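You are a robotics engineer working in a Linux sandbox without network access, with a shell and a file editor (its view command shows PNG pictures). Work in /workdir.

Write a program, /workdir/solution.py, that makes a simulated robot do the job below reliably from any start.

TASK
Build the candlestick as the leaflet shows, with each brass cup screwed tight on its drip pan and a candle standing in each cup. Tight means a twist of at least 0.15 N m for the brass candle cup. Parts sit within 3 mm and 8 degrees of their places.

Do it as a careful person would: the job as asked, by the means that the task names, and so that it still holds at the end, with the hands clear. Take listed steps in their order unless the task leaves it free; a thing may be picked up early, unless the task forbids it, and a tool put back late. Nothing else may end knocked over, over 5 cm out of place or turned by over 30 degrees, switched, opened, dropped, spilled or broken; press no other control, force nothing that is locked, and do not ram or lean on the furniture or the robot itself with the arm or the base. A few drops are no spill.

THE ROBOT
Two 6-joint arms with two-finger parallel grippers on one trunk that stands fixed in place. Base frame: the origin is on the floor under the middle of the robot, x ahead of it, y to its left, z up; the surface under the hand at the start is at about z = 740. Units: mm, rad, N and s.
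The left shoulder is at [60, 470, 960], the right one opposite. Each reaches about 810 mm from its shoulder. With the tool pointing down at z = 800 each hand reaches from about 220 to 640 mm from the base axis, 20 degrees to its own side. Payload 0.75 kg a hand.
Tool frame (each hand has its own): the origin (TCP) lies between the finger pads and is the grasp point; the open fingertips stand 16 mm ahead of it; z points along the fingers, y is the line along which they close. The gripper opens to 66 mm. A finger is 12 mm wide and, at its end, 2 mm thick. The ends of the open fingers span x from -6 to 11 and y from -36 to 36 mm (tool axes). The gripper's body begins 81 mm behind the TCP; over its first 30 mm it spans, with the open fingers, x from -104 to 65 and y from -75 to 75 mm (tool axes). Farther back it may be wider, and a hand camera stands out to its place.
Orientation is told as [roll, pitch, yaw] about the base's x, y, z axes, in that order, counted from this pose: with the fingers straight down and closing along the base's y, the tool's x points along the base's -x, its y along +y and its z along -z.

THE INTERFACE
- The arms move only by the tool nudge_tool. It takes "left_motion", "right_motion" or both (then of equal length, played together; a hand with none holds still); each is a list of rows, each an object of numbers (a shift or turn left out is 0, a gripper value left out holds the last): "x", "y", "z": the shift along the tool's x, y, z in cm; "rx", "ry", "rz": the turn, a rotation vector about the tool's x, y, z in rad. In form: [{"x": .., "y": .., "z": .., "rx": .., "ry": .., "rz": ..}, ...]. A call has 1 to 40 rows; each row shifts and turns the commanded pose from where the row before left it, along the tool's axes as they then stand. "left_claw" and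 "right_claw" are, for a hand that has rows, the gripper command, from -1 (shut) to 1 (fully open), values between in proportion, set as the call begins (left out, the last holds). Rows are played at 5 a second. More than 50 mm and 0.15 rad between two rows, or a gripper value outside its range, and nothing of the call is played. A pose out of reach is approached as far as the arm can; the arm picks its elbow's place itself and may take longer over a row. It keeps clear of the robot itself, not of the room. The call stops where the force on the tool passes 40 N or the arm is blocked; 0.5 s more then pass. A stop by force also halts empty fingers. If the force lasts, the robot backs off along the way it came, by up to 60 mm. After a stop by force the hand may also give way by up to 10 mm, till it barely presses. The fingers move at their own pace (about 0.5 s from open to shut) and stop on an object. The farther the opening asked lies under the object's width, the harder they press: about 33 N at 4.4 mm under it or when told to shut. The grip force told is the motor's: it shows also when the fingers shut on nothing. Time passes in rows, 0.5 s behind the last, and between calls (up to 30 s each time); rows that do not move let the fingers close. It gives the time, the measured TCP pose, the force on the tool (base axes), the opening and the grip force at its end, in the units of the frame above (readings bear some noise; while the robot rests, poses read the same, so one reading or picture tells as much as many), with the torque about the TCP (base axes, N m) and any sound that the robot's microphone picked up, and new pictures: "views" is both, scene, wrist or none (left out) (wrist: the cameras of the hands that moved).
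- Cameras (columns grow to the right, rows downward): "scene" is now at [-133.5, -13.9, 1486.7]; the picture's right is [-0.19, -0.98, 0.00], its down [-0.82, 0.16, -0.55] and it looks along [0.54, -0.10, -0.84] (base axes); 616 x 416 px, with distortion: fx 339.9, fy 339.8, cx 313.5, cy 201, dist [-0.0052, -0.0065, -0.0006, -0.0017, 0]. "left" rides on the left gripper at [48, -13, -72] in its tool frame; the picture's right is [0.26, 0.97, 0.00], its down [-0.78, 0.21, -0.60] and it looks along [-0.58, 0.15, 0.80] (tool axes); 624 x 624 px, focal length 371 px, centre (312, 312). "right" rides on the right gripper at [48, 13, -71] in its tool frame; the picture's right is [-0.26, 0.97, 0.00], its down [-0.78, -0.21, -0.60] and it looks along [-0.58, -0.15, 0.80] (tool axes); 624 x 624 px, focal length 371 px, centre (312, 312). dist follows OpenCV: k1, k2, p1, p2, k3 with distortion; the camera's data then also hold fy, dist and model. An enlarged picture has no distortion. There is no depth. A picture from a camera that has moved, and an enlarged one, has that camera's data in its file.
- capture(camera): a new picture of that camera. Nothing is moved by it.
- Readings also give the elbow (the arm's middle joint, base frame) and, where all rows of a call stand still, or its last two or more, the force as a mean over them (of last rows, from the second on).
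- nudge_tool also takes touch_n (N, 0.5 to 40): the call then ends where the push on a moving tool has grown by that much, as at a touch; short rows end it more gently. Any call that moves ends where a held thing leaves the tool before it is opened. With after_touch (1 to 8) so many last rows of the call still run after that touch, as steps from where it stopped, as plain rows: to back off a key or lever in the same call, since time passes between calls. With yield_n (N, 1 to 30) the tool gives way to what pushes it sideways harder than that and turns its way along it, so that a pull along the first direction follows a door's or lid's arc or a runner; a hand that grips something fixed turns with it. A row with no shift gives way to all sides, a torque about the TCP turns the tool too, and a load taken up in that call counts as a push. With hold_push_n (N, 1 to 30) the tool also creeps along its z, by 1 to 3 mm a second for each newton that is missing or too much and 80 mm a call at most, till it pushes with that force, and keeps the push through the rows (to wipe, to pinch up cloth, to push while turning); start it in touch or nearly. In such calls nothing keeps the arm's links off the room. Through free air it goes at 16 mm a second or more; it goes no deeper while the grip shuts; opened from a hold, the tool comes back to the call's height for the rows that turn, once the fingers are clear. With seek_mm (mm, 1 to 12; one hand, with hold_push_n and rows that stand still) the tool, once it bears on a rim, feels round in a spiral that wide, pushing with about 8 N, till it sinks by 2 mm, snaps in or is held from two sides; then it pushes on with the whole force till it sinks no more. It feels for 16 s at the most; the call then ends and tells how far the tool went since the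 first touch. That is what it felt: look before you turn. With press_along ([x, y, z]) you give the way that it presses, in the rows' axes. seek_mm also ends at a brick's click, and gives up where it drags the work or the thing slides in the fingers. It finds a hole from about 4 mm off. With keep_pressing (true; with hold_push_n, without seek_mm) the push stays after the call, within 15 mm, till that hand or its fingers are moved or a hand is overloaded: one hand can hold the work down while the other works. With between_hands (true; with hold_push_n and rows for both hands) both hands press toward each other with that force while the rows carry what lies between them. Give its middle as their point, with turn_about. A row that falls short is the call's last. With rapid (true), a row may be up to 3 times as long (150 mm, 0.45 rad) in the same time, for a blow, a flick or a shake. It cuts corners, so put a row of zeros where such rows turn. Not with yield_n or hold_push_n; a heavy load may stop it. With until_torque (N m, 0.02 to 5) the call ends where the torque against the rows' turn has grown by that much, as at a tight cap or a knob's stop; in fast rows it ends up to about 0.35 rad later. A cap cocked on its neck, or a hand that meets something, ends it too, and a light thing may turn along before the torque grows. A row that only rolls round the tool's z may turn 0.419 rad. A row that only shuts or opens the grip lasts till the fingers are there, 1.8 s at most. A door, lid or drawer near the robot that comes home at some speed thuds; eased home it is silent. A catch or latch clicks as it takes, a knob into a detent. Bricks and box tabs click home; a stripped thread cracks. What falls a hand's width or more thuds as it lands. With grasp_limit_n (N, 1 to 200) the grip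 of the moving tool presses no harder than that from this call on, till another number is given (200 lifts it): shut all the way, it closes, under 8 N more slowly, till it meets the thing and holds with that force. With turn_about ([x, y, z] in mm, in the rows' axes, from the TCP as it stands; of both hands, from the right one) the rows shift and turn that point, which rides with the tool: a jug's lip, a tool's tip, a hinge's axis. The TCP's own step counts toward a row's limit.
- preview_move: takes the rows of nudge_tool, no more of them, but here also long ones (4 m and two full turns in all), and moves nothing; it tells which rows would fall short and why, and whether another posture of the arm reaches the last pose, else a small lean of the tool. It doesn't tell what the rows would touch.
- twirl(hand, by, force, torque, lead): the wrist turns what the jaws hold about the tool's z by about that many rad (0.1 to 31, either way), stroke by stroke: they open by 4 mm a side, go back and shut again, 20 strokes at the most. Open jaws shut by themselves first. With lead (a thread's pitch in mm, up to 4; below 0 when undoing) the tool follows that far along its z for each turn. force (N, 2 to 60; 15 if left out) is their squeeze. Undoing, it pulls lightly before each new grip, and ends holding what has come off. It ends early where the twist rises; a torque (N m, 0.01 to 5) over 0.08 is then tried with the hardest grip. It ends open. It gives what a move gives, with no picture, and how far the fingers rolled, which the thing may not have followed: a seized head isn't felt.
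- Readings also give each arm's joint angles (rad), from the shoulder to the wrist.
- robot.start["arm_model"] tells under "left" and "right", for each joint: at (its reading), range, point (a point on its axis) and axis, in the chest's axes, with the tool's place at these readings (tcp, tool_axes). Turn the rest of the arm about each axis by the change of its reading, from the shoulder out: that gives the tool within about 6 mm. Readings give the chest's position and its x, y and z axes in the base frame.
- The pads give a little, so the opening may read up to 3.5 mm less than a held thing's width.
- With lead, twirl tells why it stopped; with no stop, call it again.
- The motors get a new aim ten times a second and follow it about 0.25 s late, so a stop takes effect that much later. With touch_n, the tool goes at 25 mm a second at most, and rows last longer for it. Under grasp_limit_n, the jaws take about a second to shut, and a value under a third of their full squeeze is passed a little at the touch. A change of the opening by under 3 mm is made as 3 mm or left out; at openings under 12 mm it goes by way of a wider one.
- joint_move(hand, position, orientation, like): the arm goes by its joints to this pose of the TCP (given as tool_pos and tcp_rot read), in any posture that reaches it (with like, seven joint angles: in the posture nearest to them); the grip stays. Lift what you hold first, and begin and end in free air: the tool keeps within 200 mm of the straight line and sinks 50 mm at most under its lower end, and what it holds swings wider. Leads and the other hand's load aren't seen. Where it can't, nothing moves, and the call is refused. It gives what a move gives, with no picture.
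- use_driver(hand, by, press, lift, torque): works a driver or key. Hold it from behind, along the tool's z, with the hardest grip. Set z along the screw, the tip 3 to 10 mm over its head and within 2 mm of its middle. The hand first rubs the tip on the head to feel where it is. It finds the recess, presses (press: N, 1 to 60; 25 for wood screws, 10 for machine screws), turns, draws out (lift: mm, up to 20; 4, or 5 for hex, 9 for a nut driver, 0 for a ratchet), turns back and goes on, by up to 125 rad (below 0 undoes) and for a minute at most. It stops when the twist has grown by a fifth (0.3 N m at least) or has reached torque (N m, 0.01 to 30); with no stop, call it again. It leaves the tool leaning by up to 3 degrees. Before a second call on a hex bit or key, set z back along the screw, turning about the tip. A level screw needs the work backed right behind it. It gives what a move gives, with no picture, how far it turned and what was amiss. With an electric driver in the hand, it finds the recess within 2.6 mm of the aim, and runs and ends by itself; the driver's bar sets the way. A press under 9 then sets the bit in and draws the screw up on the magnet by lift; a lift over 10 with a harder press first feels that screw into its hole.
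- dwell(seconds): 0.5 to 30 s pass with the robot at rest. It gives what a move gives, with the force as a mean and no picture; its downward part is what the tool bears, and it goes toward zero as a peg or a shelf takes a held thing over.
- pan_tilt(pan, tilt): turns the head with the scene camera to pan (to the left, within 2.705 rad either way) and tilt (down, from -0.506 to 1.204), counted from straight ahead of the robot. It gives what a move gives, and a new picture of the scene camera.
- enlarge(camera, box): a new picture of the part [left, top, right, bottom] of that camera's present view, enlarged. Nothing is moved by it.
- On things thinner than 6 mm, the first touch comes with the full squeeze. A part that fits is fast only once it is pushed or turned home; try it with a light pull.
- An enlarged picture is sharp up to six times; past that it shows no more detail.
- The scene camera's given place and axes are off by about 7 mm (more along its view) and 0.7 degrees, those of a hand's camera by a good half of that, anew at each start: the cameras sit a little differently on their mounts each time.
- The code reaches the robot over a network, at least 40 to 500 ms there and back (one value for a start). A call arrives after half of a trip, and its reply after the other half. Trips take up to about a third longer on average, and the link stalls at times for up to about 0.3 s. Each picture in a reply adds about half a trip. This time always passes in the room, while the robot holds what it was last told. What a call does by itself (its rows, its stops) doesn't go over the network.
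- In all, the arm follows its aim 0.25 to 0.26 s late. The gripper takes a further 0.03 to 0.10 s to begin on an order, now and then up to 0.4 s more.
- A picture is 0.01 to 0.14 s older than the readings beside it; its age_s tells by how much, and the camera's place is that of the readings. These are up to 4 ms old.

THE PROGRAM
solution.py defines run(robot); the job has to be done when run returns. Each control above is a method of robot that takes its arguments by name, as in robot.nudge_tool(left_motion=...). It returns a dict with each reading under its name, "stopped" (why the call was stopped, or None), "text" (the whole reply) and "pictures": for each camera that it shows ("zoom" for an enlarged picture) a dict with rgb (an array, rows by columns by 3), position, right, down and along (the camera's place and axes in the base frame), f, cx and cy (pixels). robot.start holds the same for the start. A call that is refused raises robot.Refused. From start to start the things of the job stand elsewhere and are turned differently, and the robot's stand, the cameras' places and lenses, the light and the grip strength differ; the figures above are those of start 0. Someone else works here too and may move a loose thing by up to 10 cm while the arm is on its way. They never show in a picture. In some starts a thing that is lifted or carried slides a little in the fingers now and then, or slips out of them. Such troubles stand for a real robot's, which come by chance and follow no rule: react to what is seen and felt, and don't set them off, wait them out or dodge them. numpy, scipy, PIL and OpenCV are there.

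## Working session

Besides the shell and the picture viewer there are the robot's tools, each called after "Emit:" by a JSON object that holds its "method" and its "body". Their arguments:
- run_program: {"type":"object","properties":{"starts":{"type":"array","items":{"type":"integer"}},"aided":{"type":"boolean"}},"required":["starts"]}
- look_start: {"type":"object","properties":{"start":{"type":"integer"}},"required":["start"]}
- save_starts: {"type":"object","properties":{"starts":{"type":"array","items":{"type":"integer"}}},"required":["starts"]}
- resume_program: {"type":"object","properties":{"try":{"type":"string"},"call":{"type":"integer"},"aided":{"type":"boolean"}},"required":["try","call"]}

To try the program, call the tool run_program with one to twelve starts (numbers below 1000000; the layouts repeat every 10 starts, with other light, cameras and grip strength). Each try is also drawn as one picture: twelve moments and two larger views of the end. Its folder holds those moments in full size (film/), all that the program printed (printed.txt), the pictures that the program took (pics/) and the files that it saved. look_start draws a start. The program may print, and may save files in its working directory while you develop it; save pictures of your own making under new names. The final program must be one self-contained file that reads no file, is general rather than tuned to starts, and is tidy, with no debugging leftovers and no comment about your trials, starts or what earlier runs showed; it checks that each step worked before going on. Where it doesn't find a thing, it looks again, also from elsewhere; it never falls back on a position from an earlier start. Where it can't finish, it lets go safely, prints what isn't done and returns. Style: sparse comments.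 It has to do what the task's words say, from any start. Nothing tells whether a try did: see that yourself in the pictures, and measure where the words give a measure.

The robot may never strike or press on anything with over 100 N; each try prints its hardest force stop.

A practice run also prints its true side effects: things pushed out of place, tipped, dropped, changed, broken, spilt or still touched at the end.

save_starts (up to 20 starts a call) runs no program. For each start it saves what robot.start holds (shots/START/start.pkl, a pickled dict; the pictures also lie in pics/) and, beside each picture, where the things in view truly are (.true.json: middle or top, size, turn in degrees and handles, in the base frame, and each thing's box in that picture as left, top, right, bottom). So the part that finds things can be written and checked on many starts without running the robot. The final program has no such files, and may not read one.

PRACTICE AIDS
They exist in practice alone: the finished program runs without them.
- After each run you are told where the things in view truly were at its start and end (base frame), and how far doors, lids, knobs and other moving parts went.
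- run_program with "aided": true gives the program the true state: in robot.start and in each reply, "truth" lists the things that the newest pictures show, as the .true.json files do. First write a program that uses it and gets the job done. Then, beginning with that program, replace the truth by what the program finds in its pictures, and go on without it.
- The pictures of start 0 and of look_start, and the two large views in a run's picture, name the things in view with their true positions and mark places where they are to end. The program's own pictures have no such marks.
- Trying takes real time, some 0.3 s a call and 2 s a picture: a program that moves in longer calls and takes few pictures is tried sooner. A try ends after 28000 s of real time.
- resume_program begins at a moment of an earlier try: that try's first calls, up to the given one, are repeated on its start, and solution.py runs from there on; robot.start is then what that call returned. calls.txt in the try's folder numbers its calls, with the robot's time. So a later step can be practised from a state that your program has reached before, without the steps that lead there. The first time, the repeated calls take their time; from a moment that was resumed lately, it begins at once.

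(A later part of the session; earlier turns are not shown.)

```bash
cd /workdir; cat dev/a_core.py dev/b_arm.py dev/g_hand.py
```

```text
"""Builds the candlestick: foot, ball, long arm, spacer, short arm, pans, cups, candles."""
from collections import namedtuple
from functools import lru_cache

import cv2
import numpy as np
from scipy.interpolate import CubicSpline
from scipy.optimize import least_squares
from scipy.spatial import cKDTree
from scipy.spatial.transform import Rotation

TABLE = 740.0
UP = np.array([0.0, 0.0, 1.0])
HANDS = ("left", "right")


# ---------------------------------------------------------------- geometry

def rot_x(a):
    c, s = np.cos(a), np.sin(a)
    return np.array([[1, 0, 0], [0, c, -s], [0, s, c]])


def rot_y(a):
    c, s = np.cos(a), np.sin(a)
    return np.array([[c, 0, s], [0, 1, 0], [-s, 0, c]])


def rot_z(a):
    c, s = np.cos(a), np.sin(a)
    return np.array([[c, -s, 0], [s, c, 0], [0, 0, 1]])


def rot_exp(w):
    return cv2.Rodrigues(np.asarray(w, float))[0]


def rot_log(R):
    return Rotation.from_matrix(R).as_rotvec()


def frame(p=(0, 0, 0), R=None):
    T = np.eye(4)
    T[:3, 3] = p
    if R is not None:
        T[:3, :3] = R
    return T


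def inv(T):
    return frame(-T[:3, :3].T @ T[:3, 3], T[:3, :3].T)


def apply(T, X):
    return np.asarray(X, float) @ T[:3, :3].T + T[:3, 3]


def twist(v):
    return frame(v[:3], rot_exp(v[3:]))


def untwist(T):
    return np.r_[T[:3, 3], rot_log(T[:3, :3])]


def shifted(T, d):
    return frame(T[:3, 3] + d, T[:3, :3])


def blend(A, B, s):
    w = rot_log(A[:3, :3].T @ B[:3, :3])
    return frame(A[:3, 3] + s * (B[:3, 3] - A[:3, 3]), A[:3, :3] @ rot_exp(s * w))


def norm(v):
    return float(np.linalg.norm(v))


def unit(v):
    return np.asarray(v, float) / max(norm(v), 1e-9)


def wrap(a, period=2 * np.pi):
    return (a + period / 2) % period - period / 2


def heading(v):
    return float(np.arctan2(v[1], v[0]))


def flat(az):
    return np.array([np.cos(az), np.sin(az), 0.0])


# ---------------------------------------------------------------- kinematics

SHOULDER = {"left": np.array([60.0, 470.0, 960.0]), "right": np.array([60.0, -470.0, 960.0])}
UPPER, FORE, WRIST = 305.9, 300.0, 200.0
ELBOW_OFFSET = 0.1974
DOWNWARD = np.diag([-1.0, 1.0, -1.0])
FLANGE = rot_y(np.pi / 2)
LOWEST = np.array([-2.6, -2.9, 0.22, -2.5, 0.22, -2.9])
HIGHEST = np.array([2.6, -0.17, 2.75, 2.5, 2.1, 2.9])
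STRENGTH, STRAIN_PER_MM = 1.1, 0.0014


def turns(axis, angles):
    """Rotation matrices about one coordinate axis, for an array of angles."""
    i, j = (axis + 1) % 3, (axis + 2) % 3
    R = np.zeros(np.shape(angles) + (3, 3))
    R[..., axis, axis] = 1
    R[..., i, i] = R[..., j, j] = np.cos(angles)
    R[..., j, i] = np.sin(angles)
    R[..., i, j] = -R[..., j, i]
    return R


def frames(p, R):
    T = np.zeros(np.broadcast_shapes(np.shape(p)[:-1], np.shape(R)[:-2]) + (4, 4))
    T[..., :3, :3], T[..., :3, 3], T[..., 3, 3] = R, p, 1
    return T


def links(hand, q):
    """Elbow, wrist centre and tool frame for joint angles (swing, upper arm, elbow, roll, pitch, roll)."""
    swing = turns(2, q[..., 0])
    elbow = SHOULDER[hand] + UPPER * (swing @ turns(1, q[..., 1]))[..., 0]
    fore = swing @ turns(1, q[..., 1] + q[..., 2])
    wrist = elbow + FORE * fore[..., 0]
    R = fore @ turns(0, q[..., 3]) @ turns(1, q[..., 4]) @ turns(0, q[..., 5]) @ FLANGE
    return elbow, wrist, frames(wrist + WRIST * R[..., 2], R)


def forward(hand, q):
    return links(hand, q)[2]


def backward(hand, T):
    """Joint angles for tool frames; out of reach the elbow comes out straight."""
    w = T[..., :3, 3] - WRIST * T[..., :3, 2] - SHOULDER[hand]
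    far = np.linalg.norm(w, axis=-1)
    d = np.clip(far, 50, UPPER + FORE - 1e-3)
    swing = np.arctan2(w[..., 1], w[..., 0])
    upper = -np.arcsin(w[..., 2] / far) - np.arccos((UPPER ** 2 + d ** 2 - FORE ** 2) / (2 * UPPER * d))
    bend = np.arccos((d ** 2 - UPPER ** 2 - FORE ** 2) / (2 * UPPER * FORE))
    M = turns(1, -upper - bend) @ turns(2, -swing) @ T[..., :3, :3] @ FLANGE.T
    return np.stack([swing, upper, bend, np.arctan2(M[..., 1, 0], -M[..., 2, 0]),
                     np.arccos(np.clip(M[..., 0, 0], -1, 1)), np.arctan2(M[..., 0, 1], M[..., 0, 2])], -1)


def leeway(q):
    """Distance to the nearest joint limit; below zero the posture is not used."""
    return np.minimum(q - LOWEST, HIGHEST - q).min(-1)


def strain(q, mass):
    """The moment of the arm and its load on the shoulder, in kg m."""
    fore = q[..., 1] + q[..., 2]
    outward = np.cos(fore) * np.cos(q[..., 4]) - np.sin(fore) * np.sin(q[..., 4]) * np.cos(q[..., 3])
    return (0.601 + 0.306 * mass) * np.cos(q[..., 1]) + (0.353 + 0.3 * mass) * np.cos(fore) + (0.058 + 0.205 * mass) * outward


def read_pose(reply, hand):
    return frame(reply[hand + "_tool_pos"], Rotation.from_euler("xyz", reply[hand + "_tcp_rot"]).as_matrix() @ DOWNWARD)

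# ---------------------------------------------------------------- moving a hand

class Trouble(Exception):
    """A step did not go as planned."""


SLACK = variances(0.3, 0.3, 0.3, 0.0012, 0.0012, 0.0012)


class Hand:
    """Plays joint paths as rows, with the joints' friction fed forward."""

    def __init__(self, robot, belief, name):
        self.robot, self.name, self.held, self.strength = robot, name, None, STRENGTH
        self.linkage = Linkage(belief, name)
        self.flange = Node(belief, self.linkage, frame((2.7, 0, 0)), variances(1.5, 1.5, 1.5, 0.005, 0.005, 0.005))
        self.tool = Node(belief, self.flange, np.eye(4), SLACK)
        self.command = read_pose(robot.start, name)
        mount = inv(self.command @ self.flange.local) @ View.of(robot.start["pictures"][name]).T
        self.camera = Node(belief, self.tool, mount, variances(5, 5, 7, 0.006, 0.006, 0.006))
        self.side, self.trim, self.opening = np.zeros(6), np.zeros(6), 66.0
        self.read(robot.start)

    def read(self, reply):
        self.reply, self.width = reply, reply[self.name + "_gripper_width"]
        q = backward(self.name, read_pose(reply, self.name))
        self.tool.forget(np.exp(-norm(q - self.q) / 0.6), SLACK)
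        self.linkage.q = q

    @property
    def q(self):
        return self.linkage.q

    @property
    def T(self):
        return self.tool.T

    def pose(self, q):
        return self.linkage.pose(q) @ self.flange.local @ self.tool.local

    def solve(self, T):
        return self.linkage.solve(T @ inv(self.flange.local @ self.tool.local))

    def posture(self, T, near=None):
        """Joint angles for the tool frame; at the joints' limits the tool leans rather than miss its place."""
        q = self.solve(T)
        if leeway(q) > -0.09 and (near is None or np.abs(q - near).max() < 0.5):
            return q
        near = np.clip(q, LOWEST, HIGHEST) if near is None else near
        miss = lambda u: np.r_[untwist(inv(T) @ self.pose(u)) * (1, 1, 1, 60, 60, 60), 6 * (u - near)]
        return least_squares(miss, near, bounds=(np.minimum(LOWEST - 0.09, near - 1e-6), np.maximum(HIGHEST + 0.09, near + 1e-6))).x

    def lead(self, q, side):
        """How far the command has to lead each joint while it goes up (side 1) or down (side 0)."""
        reach = UPPER * np.cos(q[1]) + FORE * np.cos(q[1] + q[2])
        leads = np.array([[-2.3, -3 - 0.085 * reach, -13.5, -2.5, -4, -3], [2.3, 1.5, 1.5, 2.5, 1, 3]]) / 1000
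        return leads[0] + side * (leads[1] - leads[0]) + self.trim

    def timed(self, path, pace):
        """The joint path cut into rows, eased at both ends."""
        path = np.vstack([self.q] + list(path))
        dense = np.vstack([np.linspace(a, b, int(np.abs(b - a).max() / 0.05) + 2) for a, b in zip(path, path[1:])])
        T = forward(self.name, dense)
        turn = np.linalg.norm(np.diff(T[:, :3, :3], axis=0), axis=(1, 2)) / np.sqrt(2)
        effort = np.maximum(np.linalg.norm(np.diff(T[:, :3, 3], axis=0), axis=1) / 42, turn / 0.135)
        effort = np.maximum(effort, np.abs(np.diff(dense, axis=0)).max(1) / 0.17) / pace
        if self.held:
            reserve = np.maximum(self.strength + 0.04 - strain(dense[1:], self.held.kind.mass), 0.03)
            effort = np.maximum(effort, -2 * np.diff(dense[:, 1]) / reserve)
        total = np.r_[0, np.cumsum(effort + 1e-9)]
        steps = np.ones(int(total[-1] + 0.8) + 1)
        steps[0] *= 0.6
        steps[-1] *= 0.3
        at = np.cumsum(steps) * total[-1] / steps.sum()
        return np.stack([np.interp(at, total, dense[:, j]) for j in range(6)], 1)

    def rows_to(self, T):
        move = untwist(inv(self.command) @ T)
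        count, rows, start = int(max(norm(move[:3]) / 49, norm(move[3:]) / 0.148)) + 1, [], self.command
        for k in range(1, count + 1):
            following = blend(start, T, k / count)
            d = untwist(inv(self.command) @ following) * [0.1, 0.1, 0.1, 1, 1, 1]
            rows.append(dict(zip(("x", "y", "z", "rx", "ry", "rz"), map(float, d))))
            self.command = following
        return rows

    def play(self, rows, opening=None, look=False, **options):
        self.opening = self.opening if opening is None else float(np.clip(opening, 0, 66))
        for first in range(0, len(rows), 40):
            views = {"views": "wrist"} if look and first + 40 >= len(rows) else {}
            self.read(self.robot.nudge_tool(**{self.name + "_motion": rows[first:first + 40],
                                               self.name + "_claw": self.opening / 33 - 1}, **views, **options))
            if self.reply["stopped"]:
                self.command = read_pose(self.reply, self.name)
                break
        return self.reply["stopped"]

    def follow(self, path, pace=1.0, opening=None, look=False, free=True):
        """Goes through the joint path; in free air, what is missed at its end trims the leads."""
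        u, last, moved, rows = backward(self.name, self.command), self.q, np.zeros(6, bool), []
        for q in self.timed(path, pace):
            going = np.abs(q - last) > 4e-4
            self.side, last = np.where(going, q > last, self.side), np.where(going, q, last)
            moved |= going
            rows += self.rows_to(forward(self.name, np.where(moved, q + self.lead(q, self.side), u)))
        stopped = self.play(rows + [{"z": 0.0}] * (2 if look else 1), opening, look)
        miss = q - self.q
        if stopped:
            raise Trouble("the %s hand was stopped: %s" % (self.name, stopped))
        if free:
            self.trim += moved * np.clip(miss, -0.03, 0.03)

    def line(self, q, B):
        """Joint path of a straight move of the tool, from the posture q."""
        A, path = self.pose(q), [q]
        count = int(max(norm(B[:3, 3] - A[:3, 3]) / 12, norm(rot_log(A[:3, :3].T @ B[:3, :3])) / 0.08)) + 1
        for k in range(1, count + 1):
            path.append(self.posture(blend(A, B, k / count), path[-1]))
        return np.array(path[1:])

    def go(self, T, pace=0.5, **options):
        path = self.line(self.q, T)
        if norm((self.pose(path[-1]) - T)[:3, 3]) > 15:
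            raise Trouble("a move is beyond the %s hand's reach" % self.name)
        self.follow(path, pace, **options)

    def grip(self, opening, look=False):
        self.play([{"z": 0.0}] * 3, opening, look)
        return self.width

    def ease(self):
        """Takes back the part of the command that presses on something."""
        self.play(self.rows_to(forward(self.name, self.q + self.lead(self.q, self.side))) + [{"z": 0.0}])

    def step(self, dq, look=False):
        """A short move of the joints, on top of the present command; a shoulder that is to rest is held amid its friction."""
        side = np.where(np.abs(dq) > 3e-4, dq > 0, np.r_[self.side[0], 0.5, self.side[2:]])
        u = backward(self.name, self.command) + dq + self.lead(self.q, side) - self.lead(self.q, self.side)
        if side[1] > self.side[1]:
            u[1] = min(u[1], self.q[1] + dq[1] + 0.008)
        self.side = side
        start, end = self.command, forward(self.name, u)
        rows = self.rows_to(blend(start, end, 0.6)) + self.rows_to(end)
        if self.play(rows + [{"z": 0.0}], look=look):
            raise Trouble("the %s hand was stopped: %s" % (self.name, self.reply["stopped"]))

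    def descent(self, point, down, sideways):
        """The joint step that lowers a point of the tool and shifts it; the big joints are not reversed for a little."""
        dq = self.posture(shifted(self.T, -down * UP), self.q) - self.q
        J = ((self.pose(self.q + 1e-5 * np.eye(6)) - self.T) @ np.r_[point, 1])[:, :3].T / 1e-5
        weights = np.array([0.2, 0, 0, 1, 1, 0])
        for j in (1, 2):
            if (dq[j] > 0) != self.side[j] and abs(J[2, j] * dq[j]) < 0.45 * down:
                dq[3 - j] += np.clip(dq[j] * J[2, j] / J[2, 3 - j], -0.005, 0.005)
                dq[j] = 0
                break
        miss, J = sideways[:2] - J[:2] @ dq, J[:2] * weights
        return dq + np.clip(J.T @ np.linalg.solve(J @ J.T + 100 * np.eye(2), miss) * weights, -0.02, 0.02)

    def sink(self, point, target, stride=3.5, within=None, give=8.0):
        """Lowers a point of the tool to the target in short steps, steering if `within` is given; false if it is held up."""
        lag = 0.0
        for _ in range(int(1.3 * (apply(self.T, point) - target)[2] / stride) + 5):
            miss = target - apply(self.T, point)
            if miss[2] > -0.8 and (within is None or norm(miss[:2]) < within):
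                break
            down = -miss[2] / np.ceil((-miss[2] - 0.79) / stride) if miss[2] <= -0.8 else 0.0
            self.step(self.descent(point, down, miss * (0.8 if within else 0)))
            lag = max(0.0, 0.85 * lag + down + (apply(self.T, point) - target)[2] + miss[2])
            if lag > give:
                return False
        return True

    def roll(self, angle, pace=1.0, rest=0, **options):
        """Turns the last joint alone."""
        count = int(abs(angle) / (0.41 * pace)) + 1
        self.command = self.command @ frame(R=rot_z(angle))
        self.side[5] = angle > 0
        self.play([{"rz": float(angle / count)}] * count + [{"z": 0.0}] * rest, **options)

    def felt_twist(self):
        return -float(np.dot(self.reply[self.name + "_wrist_torque"], read_pose(self.reply, self.name)[:3, 2]))
```

```bash
cd /workdir; cat dev/j_skills.py
```

```text
# ---------------------------------------------------------------- picking up, setting down, fitting on

class Slot:
    """A place on the candlestick: on which part, where on it, and how far above it a part first meets its guide."""

    def __init__(self, kind, carrier, local, entry):
        self.kind, self.carrier, self.local, self.entry, self.part, self.done = kind, carrier, local, entry, None, False

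    def planned(self, site):
        return site if self.carrier is None else self.carrier.planned(site) @ self.local

    @property
    def T(self):
        return self.carrier.part.T @ self.local

    def mount(self, part):
        part.put(self.carrier.part, self.local, variances(*PLAY[part.kind]))
        part.known, part.mounted, self.part = True, True, part

    def unmount(self):
        part, self.part, self.done = self.part, None, False
        part.put(None, part.T, np.zeros((6, 6)))
        part.mounted = False
        return part

    def skew(self):
        return heading((inv(self.local) @ self.part.local)[:3, 0])

    def seated(self):
        error = inv(self.local) @ self.part.local
        return abs(error[2, 3]) < 3 and norm(error[:2, 3]) < 4 and error[2, 2] > np.cos(0.13)


PAN_FLOOR, CUP_FLOOR = 3.0, 14.6
STROKE, TIGHT = 2.7, 0.26
POST_PLAY, SWEEP = 0.12, 0.27
FORKS = Grasps(CUP, (0, 180), (0, 12, 24), [30], 6.5, 26.5, 20)
PLAY = {BALL: (0.4, 0.4, 0.3, 0.01, 0.01, 0.06), SPACER: (0.4, 0.4, 0.4, 0.015, 0.015, 0.06),
        LONG: (0.4, 0.4, 0.4, 0.015, 0.015, 0.06), SHORT: (0.4, 0.4, 0.5, 0.015, 0.015, 0.06),
        PAN: (0.5, 0.5, 0.3, 0.015, 0.015, 0.003), CUP: (0.3, 0.3, 0.5, 0.01, 0.01, 0.003), CANDLE: (1, 1, 1.5, 0.03, 0.03, 0.003)}


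def make_slots():
    """The leaflet's places in its order, the foot first."""
    slots, z = [Slot(FOOT, None, np.eye(4), 0)], POST_BASE
    for kind, thickness, turn in ((BALL, 40, 0), (LONG, LONG.hub, 0), (SPACER, 34, 0), (SHORT, SHORT.hub, np.pi / 2)):
        slots.append(Slot(kind, slots[0], frame(UP * z, rot_z(turn)), POST_TOP - z))
        z += thickness
    studs = [(arm, (s * arm.kind.reach, 0, arm.kind.seat), arm.kind.stud) for arm in (slots[2], slots[4]) for s in (1, -1)]
    studs.append((slots[4], (0, 0, SHORT.hub), POST_TOP - z))
    cups = [Slot(CUP, arm, frame(at + UP * PAN_FLOOR), length - PAN_FLOOR) for arm, at, length in studs]
    return (slots + [Slot(PAN, arm, frame(at), length) for arm, at, length in studs] + cups
            + [Slot(CANDLE, cup, frame(UP * CUP_FLOOR), CUP.height - CUP_FLOOR) for cup in cups])


def hover_over(kind, G, T):
    """Where the open fingers wait before they go down round a part, from the grasp."""
    if kind is FOOT:
        return -42 * G[..., :3, 2] * (1, 1, 0) / np.linalg.norm(G[..., :2, 2], axis=-1, keepdims=True) + 14 * UP
    top = (spheres_at(kind, T) @ (0, 0, 1, 1)).max()
    return UP * np.maximum(top + 32 - G[..., 2, 3], 42)[..., None]


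def flat_gaps(X, spheres):
    """Distance seen from above between points and spheres."""
    return np.linalg.norm(X[..., None, :2] - spheres[:, :2], axis=-1) - spheres[:, 3]


def slideway(hand, part, spheres):
    """The shift that brings a part on the table 1 mm nearer to the shoulder, and how many of those are free."""
    own, inward, ways = part.spheres, unit((SHOULDER[hand.name] - part.middle) * (1, 1, 0)), []
    spheres = np.vstack([spheres[flat_gaps(part.middle, spheres) < 300], [0, 0, 0, 1]])
    for turn in (0, 0.35, -0.35, 0.7, -0.7):
        way = rot_z(turn) @ inward / np.cos(turn)
        gaps = (flat_gaps(own[:, :3] + np.arange(0, 111, 10)[:, None, None] * way, spheres).min(2) - own[:, 3]).min(1)
        ways.append((way, 10 * np.cumprod(gaps[1:] > min(10, gaps[0] - 1)).sum()))
    return max(ways, key=lambda w: w[1])


class Skills(Eyes):
    def __init__(self, robot):
        super().__init__(robot)
        self.parked = set()

    def parking(self, hand):
        side = np.sign(SHOULDER[hand.name][1])
        return frame((280, side * 500, 1060), rot_z(side * 0.13) @ DOWNWARD)

    def park(self, hand):
        if hand.name not in self.parked:
            self.travel(hand, self.parking(hand), alone=False)
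            self.parked.add(hand.name)

    def travel(self, hand, goal, opening=None, look=False, alone=True):
        for other in self.hands if alone else ():
            if other is not hand:
                self.park(other)
        self.parked.discard(hand.name)
        load = spheres_at(hand.held.kind, hand.held.local) if hand.held else NOTHING
        path = route(hand, goal, hand.width if hand.held else max(hand.width, opening or 0), self.obstacles(hand.held), load)
        hand.follow(path, 0.8 if hand.held else 1.0, opening, look)

    def pick(self, hand, part, grasp):
        """Takes the part and lifts it; false if it turns out to lie otherwise than planned."""
        planned = part.T
        hover = hover_over(part.kind, planned @ grasp.G, planned)
        self.travel(hand, shifted(planned @ grasp.G, hover), grasp.opening, look=True)
        if not self.look_for(hand, part):
            self.lose(part, "is not where it was")
        change, G, spheres = untwist(inv(planned) @ part.T), part.T @ grasp.G, self.obstacles(part)
        if norm(change[:3]) > 8 or norm(change[3:]) > 0.17 or rate(hand, G[None], grasp, spheres, hover, lenience=1, lifting=False) > 99:
            return False
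        slide = overload(hand, G, grasp)
        if slide:
            way, free = slideway(hand, part, spheres)
            slide = way * min(slide, free)
        if norm((hand.T[:3, 3] - hover - G[:3, 3])[:2]) > 4:
            hand.go(shifted(G, 0.8 * hover))
        held_at = apply(inv(grasp.G), UP * grasp.height)
        if grasp.opening < grasp.width + 13:
            hand.go(shifted(G, 0.55 * hover))
            hand.sink(held_at, apply(G, held_at) + 0.4 * hover, 4.5, 0.9)
        else:
            hand.go(shifted(G, 9 * UP))
        hand.sink(held_at, apply(G, held_at), 4.5, 0.9)
        if not -4 < hand.grip(0) - grasp.width < min(2.5, 0.15 * grasp.width):
            hand.grip(grasp.opening)
            part.loosen(in_own_axes(part.T, (4, 4, 0, 0, 0, 0.1 * bool(part.kind.symmetry))))
            part.turn_known = False
            raise Trouble("the fingers did not shut on the %s" % part.kind.name)
        local, hand.origin = inv(hand.T) @ part.T, shifted(part.T, slide)
        local[1, 3] -= apply(local, UP * grasp.height)[1]
        part.put(hand.tool, local, in_own_axes(local, (1.0, 0.3, 1.0, 0.012, 0.035, 0.03)))
        hand.held, hand.grasp, hand.unloaded = part, grasp, hand.trim.copy()
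        if np.any(slide):
            hand.go(shifted(hand.T, slide), 0.2, free=False)
        if part.kind is not FOOT:
            level = hand.T[2, 3]
            hand.go(shifted(hand.T, 30 * UP))
            if hand.T[2, 3] < level + 8:
                hand.strength -= 0.03
                raise Trouble("the %s hand does not lift the %s" % (hand.name, part.kind.name))
        return True

    def feel_hold(self, hand):
        part = hand.held
        if hand.width < hand.grasp.width - 6:
            part.put(None, part.T, np.zeros((6, 6)))
            hand.held, hand.trim = None, hand.unloaded
            self.lose(part, "slipped out of the fingers")

    def check_hold(self, hand, *sought):
        self.feel_hold(hand)
        hand.held.loosen(in_own_axes(hand.held.local, (0.3, 0.05, 0.3, 0.003, 0.015, 0.003)))
        return self.look(hand, hand.held, *sought)

    def let_go(self, hand, opening=None):
        part, T = hand.held, hand.held.T
        hand.grip(opening or hand.grasp.opening - 1)
        hand.held, hand.trim = None, hand.unloaded
        return part, T

    def set_down(self, hand, goal):
        part = hand.held
        self.travel(hand, shifted(goal @ inv(part.local), 24 * UP), look=True)
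        self.check_hold(hand)
        G = goal @ inv(part.local)
        hand.go(shifted(G, 8 * UP))
        if not hand.sink(np.zeros(3), G[:3, 3] + (0.5 if rest_of(goal) == LYING else -1.0) * UP, give=5):
            if hand.T[2, 3] > G[2, 3] + 7 and norm((goal - hand.origin)[:3, 3]) > 5:
                self.ground.block(goal[:3, 3])
                raise Trouble("something lies where the %s was to go" % part.kind.name)
            hand.ease()
        self.leave(hand)

    def leave(self, hand):
        """Opens the fingers on a part that stands on the table, and sees that it does."""
        part, T = self.let_go(hand)
        G = hand.T
        part.lay(rested(part.kind, T), 1.5, 0.04)
        hand.go(shifted(G, hover_over(part.kind, G, part.T)), look=True)
        if not self.look_for(hand, part):
            self.lose(part, "did not stay where it was put")

    def retreat(self, hand):
        """Lifts the hand, and what it holds, clear of whatever is right under it."""
        low = hand.held.spheres if hand.held else balls([hand.T[:3, 3]], 16)
        below = self.around(hand.held.T if hand.held else hand.T, hand.held)[1]
        lift = (below @ (0, 0, 1, 1)).max(initial=TABLE + 20) + 15 - (low @ (0, 0, 1, -1)).min()
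        if lift > 0:
            hand.go(raised(hand, hand.T, hand.T[2, 3] + lift))

    def around(self, T, *but):
        """The obstacles apart from those on the axis of T, and those on it."""
        spheres = self.obstacles(*but)
        on_axis = np.linalg.norm(spheres[:, :2] - T[:2, 3], axis=1) < 23
        return spheres[~on_axis], spheres[on_axis]

    def shake(self, how=1.0):
        """Allows for what a touch may have done to the candlestick."""
        self.foot.loosen(variances(0.4, 0.4, 0, 0, 0, 0.008) * how ** 2)
        for slot in self.slots[1:]:
            if slot.part is not None and slot.kind is not CUP:
                sigmas = np.array(PLAY[slot.kind]) / 2
                sigmas[5] *= how if slot.kind.symmetry == 2 else 1
                slot.part.loosen(variances(*sigmas))

    def check_candlestick(self):
        """Makes sure that the last look has shown the candlestick, and its arms above all, where they should be."""
        built = [fit for p, fit in self.fits.items() if p.mounted or p is self.foot]
        arms = [fit for p, fit in self.fits.items() if p.mounted and p.kind not in (BALL, SPACER)]
        points = sum(fit.points for fit in arms)
        unseen = sum(fit.points for fit in built) > 30 and not any(fit.believed for fit in built)
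        if unseen or points > 60 and sum(fit.count for fit in arms) < 0.45 * points:
            self.doubtful = True
            raise Trouble("the candlestick is not where it was")

    def line_up(self, hand, slot, spin):
        """Brings the held part just over its guide; gives the tool frame for each height of the part over its place."""
        part, carrier = hand.held, slot.carrier.part
        at = lambda lift: slot.T @ frame(UP * lift, spin) @ inv(part.local)
        over = at(slot.entry + 22)
        spheres, between = self.around(slot.T, part)
        asides = np.array([shifted(over, -back * unit(over[:3, 0] * (1, 1, 0))) for back in (34, 20, 0, -20, -34)])
        q, guide = hand.solve(asides), np.array([apply(inv(G @ hand.camera.local) @ slot.T, UP * slot.entry) for G in asides])
        free = (leeway(q) > 0.01) & (room(hand, q, hand.width, spheres, between, spheres_at(part.kind, part.local)) > 8)
        free[2], shown = True, np.abs(guide[:, :2]).max(1) < 0.6 * guide[:, 2]
        self.travel(hand, asides[np.argmax(free * (1 + shown))], look=True)
        self.check_hold(hand, carrier)
        self.check_candlestick()
        if not self.fits[part].believed:
            raise Trouble("the %s is not seen in the fingers" % part.kind.name)
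        hand.go(at(slot.entry + 21))
        hand.go(at(slot.entry + 12), look=True)
        self.check_hold(hand, carrier)
        hand.sink(part.local[:3, 3], apply(slot.T, UP * (slot.entry + 2)), within=0.45)
        return at

    def height_over(self, part, slot):
        return apply(inv(slot.T), part.T[:3, 3])[2]

    def fit_on(self, hand, slot, spin):
        """Lowers the held part over its post or stud, or into its cup, and lets go."""
        part = hand.held
        for _ in range(4):
            at = self.line_up(hand, slot, spin)
            _, between = self.around(slot.T, part)
            lowest = next(lift for lift in np.arange(-2.0, 200, 2) if box_gap(at(lift)[None], BODY, between)[0] > 5)
            guided = max(slot.entry - (27 if slot.entry > 25 else 6), lowest)
            hand.sink(part.local[:3, 3], apply(slot.T, UP * guided), within=1.5)
            stuck = self.height_over(part, slot) > max(guided, 0) + 2.5
            if not stuck:
                hand.sink(part.local[:3, 3], apply(slot.T, UP * lowest), 14 if guided > 25 else 4, give=6)
                stuck = part.kind.symmetry and self.height_over(part, slot) > max(lowest, 0) + 4.5
            self.shake()
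            if not stuck:
                break
            hand.go(at(slot.entry + 22))
        else:
            raise Trouble("the %s would not go on" % part.kind.name)
        self.let_go(hand)
        slot.mount(part)
        self.settle(hand, slot)

    def settle(self, hand, slot):
        """Draws the open hand back and sees that the part sits in its place."""
        part, G = slot.part, hand.T
        top = max((s[2] + s[3] for s in self.around(slot.T)[1]))
        hand.go(shifted(G, 22 * UP), look=True)
        seen = self.look(hand, part) or self.fits[part].points < 30
        hand.go(raised(hand, G, max(top + 30, G[2, 3] + 30)))
        slot.done = seen and slot.seated()
        if not slot.done:
            raise Trouble("the %s does not sit in its place" % part.kind.name)

    def screw_on(self, hand, slot, spin):
        """Sets the cup on its stud and gives it the first turn without letting go."""
        part = hand.held
        q = hand.solve(slot.T @ frame(UP * (slot.entry + 10), spin) @ inv(part.local))
        spin = rot_z(q[5] + STROKE) @ spin
        for _ in range(4):
            at = self.line_up(hand, slot, spin)
            hand.sink(part.local[:3, 3], apply(slot.T, UP * 3.5), 2.5, within=1.2, give=4)
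            self.shake()
            hand.roll(STROKE - hand.q[5], 0.7, look=True)
            if self.check_hold(hand) and self.height_over(part, slot) < slot.entry - 3.3:
                break
            hand.roll(-STROKE - hand.q[5])
            hand.go(at(slot.entry + 22))
        else:
            raise Trouble("the cup would not go on its stud")
        self.let_go(hand, 36)
        slot.mount(part)
        part.local = shifted(part.local, 3.5 * UP)
        self.tighten(hand, slot)

    def tighten(self, hand, slot):
        """Turns the cup stroke by stroke, with the open fingers round it, until the wrist feels it tight."""
        part, axis = slot.part, -hand.flange.local[:3, 3]
        for _ in range(10):
            hand.roll(-STROKE - hand.q[5], look=True)
            self.shake()
            part.loosen(variances(0, 0, 0.8, 0, 0, 0))
            if not self.look(hand, part):
                self.doubtful = True
                raise Trouble("the cup is not seen on its stud")
            target = apply(part.T, UP * (CUP.grip[0] + CUP.grip[1]))
            if not -12 < (target - apply(hand.T, axis))[2] < 4:
                hand.go(shifted(hand.T, target + 4 * UP - apply(hand.T, axis)))
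            hand.sink(axis, target, within=1.2)
            if not -3 < hand.grip(0) - CUP.grip[2] < 2:
                hand.grip(44)
                raise Trouble("the fingers did not shut on the cup")
            felt = self.stroke(hand, axis)
            hand.grip(36)
            if felt > 0.85 * TIGHT:
                break
        else:
            raise Trouble("the cup does not come tight")
        self.shake(2.5)
        slot.mount(part)
        self.settle(hand, slot)

    def stroke(self, hand, axis):
        """Gives the most twist felt. Near the seat it goes in small steps, as pads that slip would push the cup aside."""
        start, felt, small, loaded = apply(hand.T, axis), 0.0, 0, 0
        for _ in range(24):
            if felt > TIGHT or loaded > 8 or hand.q[5] > STROKE - 0.05 or norm((apply(hand.T, axis) - start)[:2]) > 7:
                break
            if small > 0 or felt > 0.13:
                hand.roll(0.12, rest=2)
                small, loaded = small - 1, loaded + (felt > 0.13)
            else:
                hand.roll(STROKE - hand.q[5], 0.5, until_torque=0.08)
                small = 4
            felt = max(felt, hand.felt_twist())
        return felt

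    # -- the arms have play on the post until the top cup clamps them

    def fork(self, arm, sweep):
        """Brings open fingers down round one of the arm's cups; gives the hand and the cup's slot."""
        rated = []
        for cup in [slot for slot in self.slots if slot.kind is CUP and slot.carrier is arm][:2]:
            spheres, facing_away = self.around(cup.T)[0], FORKS.G[:, 0, 0] * cup.local[0, 3] < 0
            for hand in self.hands:
                cost = 3.0 * facing_away + sum(rate(hand, T @ cup.local @ FORKS.G, FORKS, spheres, 40 * UP, lifting=False)
                                               for T in (arm.part.T, arm.T @ frame(R=rot_z(sweep))))
                rated.append((cost.min(), hand, cup, FORKS[cost.argmin()]))
        cost, hand, cup, grasp = min(rated, key=lambda r: r[0])
        if cost == np.inf:
            raise Trouble("the %s is out of reach" % arm.kind.name)
        hand.grasp = grasp
        self.travel(hand, shifted(cup.T @ grasp.G, 36 * UP), grasp.opening, look=True)
        self.look_at_arm(hand, cup)
        hand.go(shifted(cup.T @ grasp.G, 6 * UP))
        hand.sink(np.zeros(3), (cup.T @ grasp.G)[:3, 3], within=1.5)
        self.look_at_arm(hand, cup)
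        return hand, cup

    def look_at_arm(self, hand, cup):
        if not self.look(hand, cup.part):
            self.doubtful = True
            raise Trouble("the %s is not where it was" % cup.carrier.kind.name)

    def push(self, hand, cup, skew, firmly=False):
        """Pushes the cup with the side of a finger until its arm has that skew; what lies on the arm goes along."""
        arm, slack = cup.carrier, (hand.width - FORKS.width) / 2
        at = lambda turn: (arm.part.T @ frame(R=rot_z(turn)) @ cup.local @ hand.grasp.G)[:3, 3]
        turn, start = skew - arm.skew(), at(0)
        way = hand.T[:3, 1] * np.sign(hand.T[:3, 1] @ (at(turn) - start))
        goal = at(turn) + slack * way
        if norm(goal - hand.T[:3, 3]) > 6:
            hand.go(frame(goal - 3 * way * (not firmly), hand.T[:3, :3]), 0.2, free=not firmly)
        if not firmly:
            hand.sink(np.zeros(3), goal, within=0.4)
        turn *= max((hand.T[:3, 3] - start) @ way - slack, 0) / ((at(turn) - start) @ way)
        for slot in self.slots[self.slots.index(arm):5]:
            slot.part.turn(turn)
            slot.part.loosen(variances(0.3, 0.3, 0, 0, 0, 0.005 + 0.2 * abs(turn)))
        hand.go(frame(at(0), hand.T[:3, :3]), 0.3, look=True)

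    def find_square(self, hand, cup, way):
        """Turns the long arm until it takes the foot along; it then stands at the end of its play."""
        stood = self.foot.T[:3, 3]
        for _ in range(3):
            self.push(hand, cup, way * SWEEP, firmly=True)
            beyond = cup.carrier.skew() - way * POST_PLAY
            self.foot.turn(beyond)
            self.foot.loosen(variances(3, 3, 0, 0, 0, 0.05))
            for slot in self.slots[1:5]:
                slot.part.turn(np.clip(slot.skew() - beyond, -POST_PLAY, POST_PLAY) - slot.skew())
                slot.part.put(self.foot, slot.part.local, variances(*PLAY[slot.kind][:5], 0.001 if slot is cup.carrier else 0.02))
            self.look_at_arm(hand, cup)
            if norm(self.foot.T[:3, 3] - stood) > 1.5:
                return

    def sweep_gap(self, way):
        built = [slot.part for slot in self.slots if slot.part]
        spheres, about = np.vstack([p.spheres for p in built]), self.foot.T
        swept = [np.c_[apply(about @ frame(R=rot_z(way * turn)) @ inv(about), spheres[:, :3]), spheres[:, 3]] for turn in (SWEEP / 2, SWEEP)]
        return min(gap(S, self.obstacles(*built)) for S in swept)

    def square_arms(self):
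        """Sets the long arm to the middle of its play, and the short arm straight across it."""
        long_arm, short_arm = self.slots[2], self.slots[4]
        way = max((1, -1), key=lambda w: min(self.sweep_gap(w), 20) + 10 * w * long_arm.skew())
        for arm, sweep in ((long_arm, way * SWEEP * (self.sweep_gap(way) > 5)), (short_arm, 0)):
            hand, cup = self.fork(arm, sweep)
            if sweep:
                self.find_square(hand, cup, way)
            for _ in range(5):
                if abs(arm.skew()) * arm.kind.reach > 0.6:
                    self.push(hand, cup, 0.0)
                    self.look_at_arm(hand, cup)
            self.retreat(hand)
```

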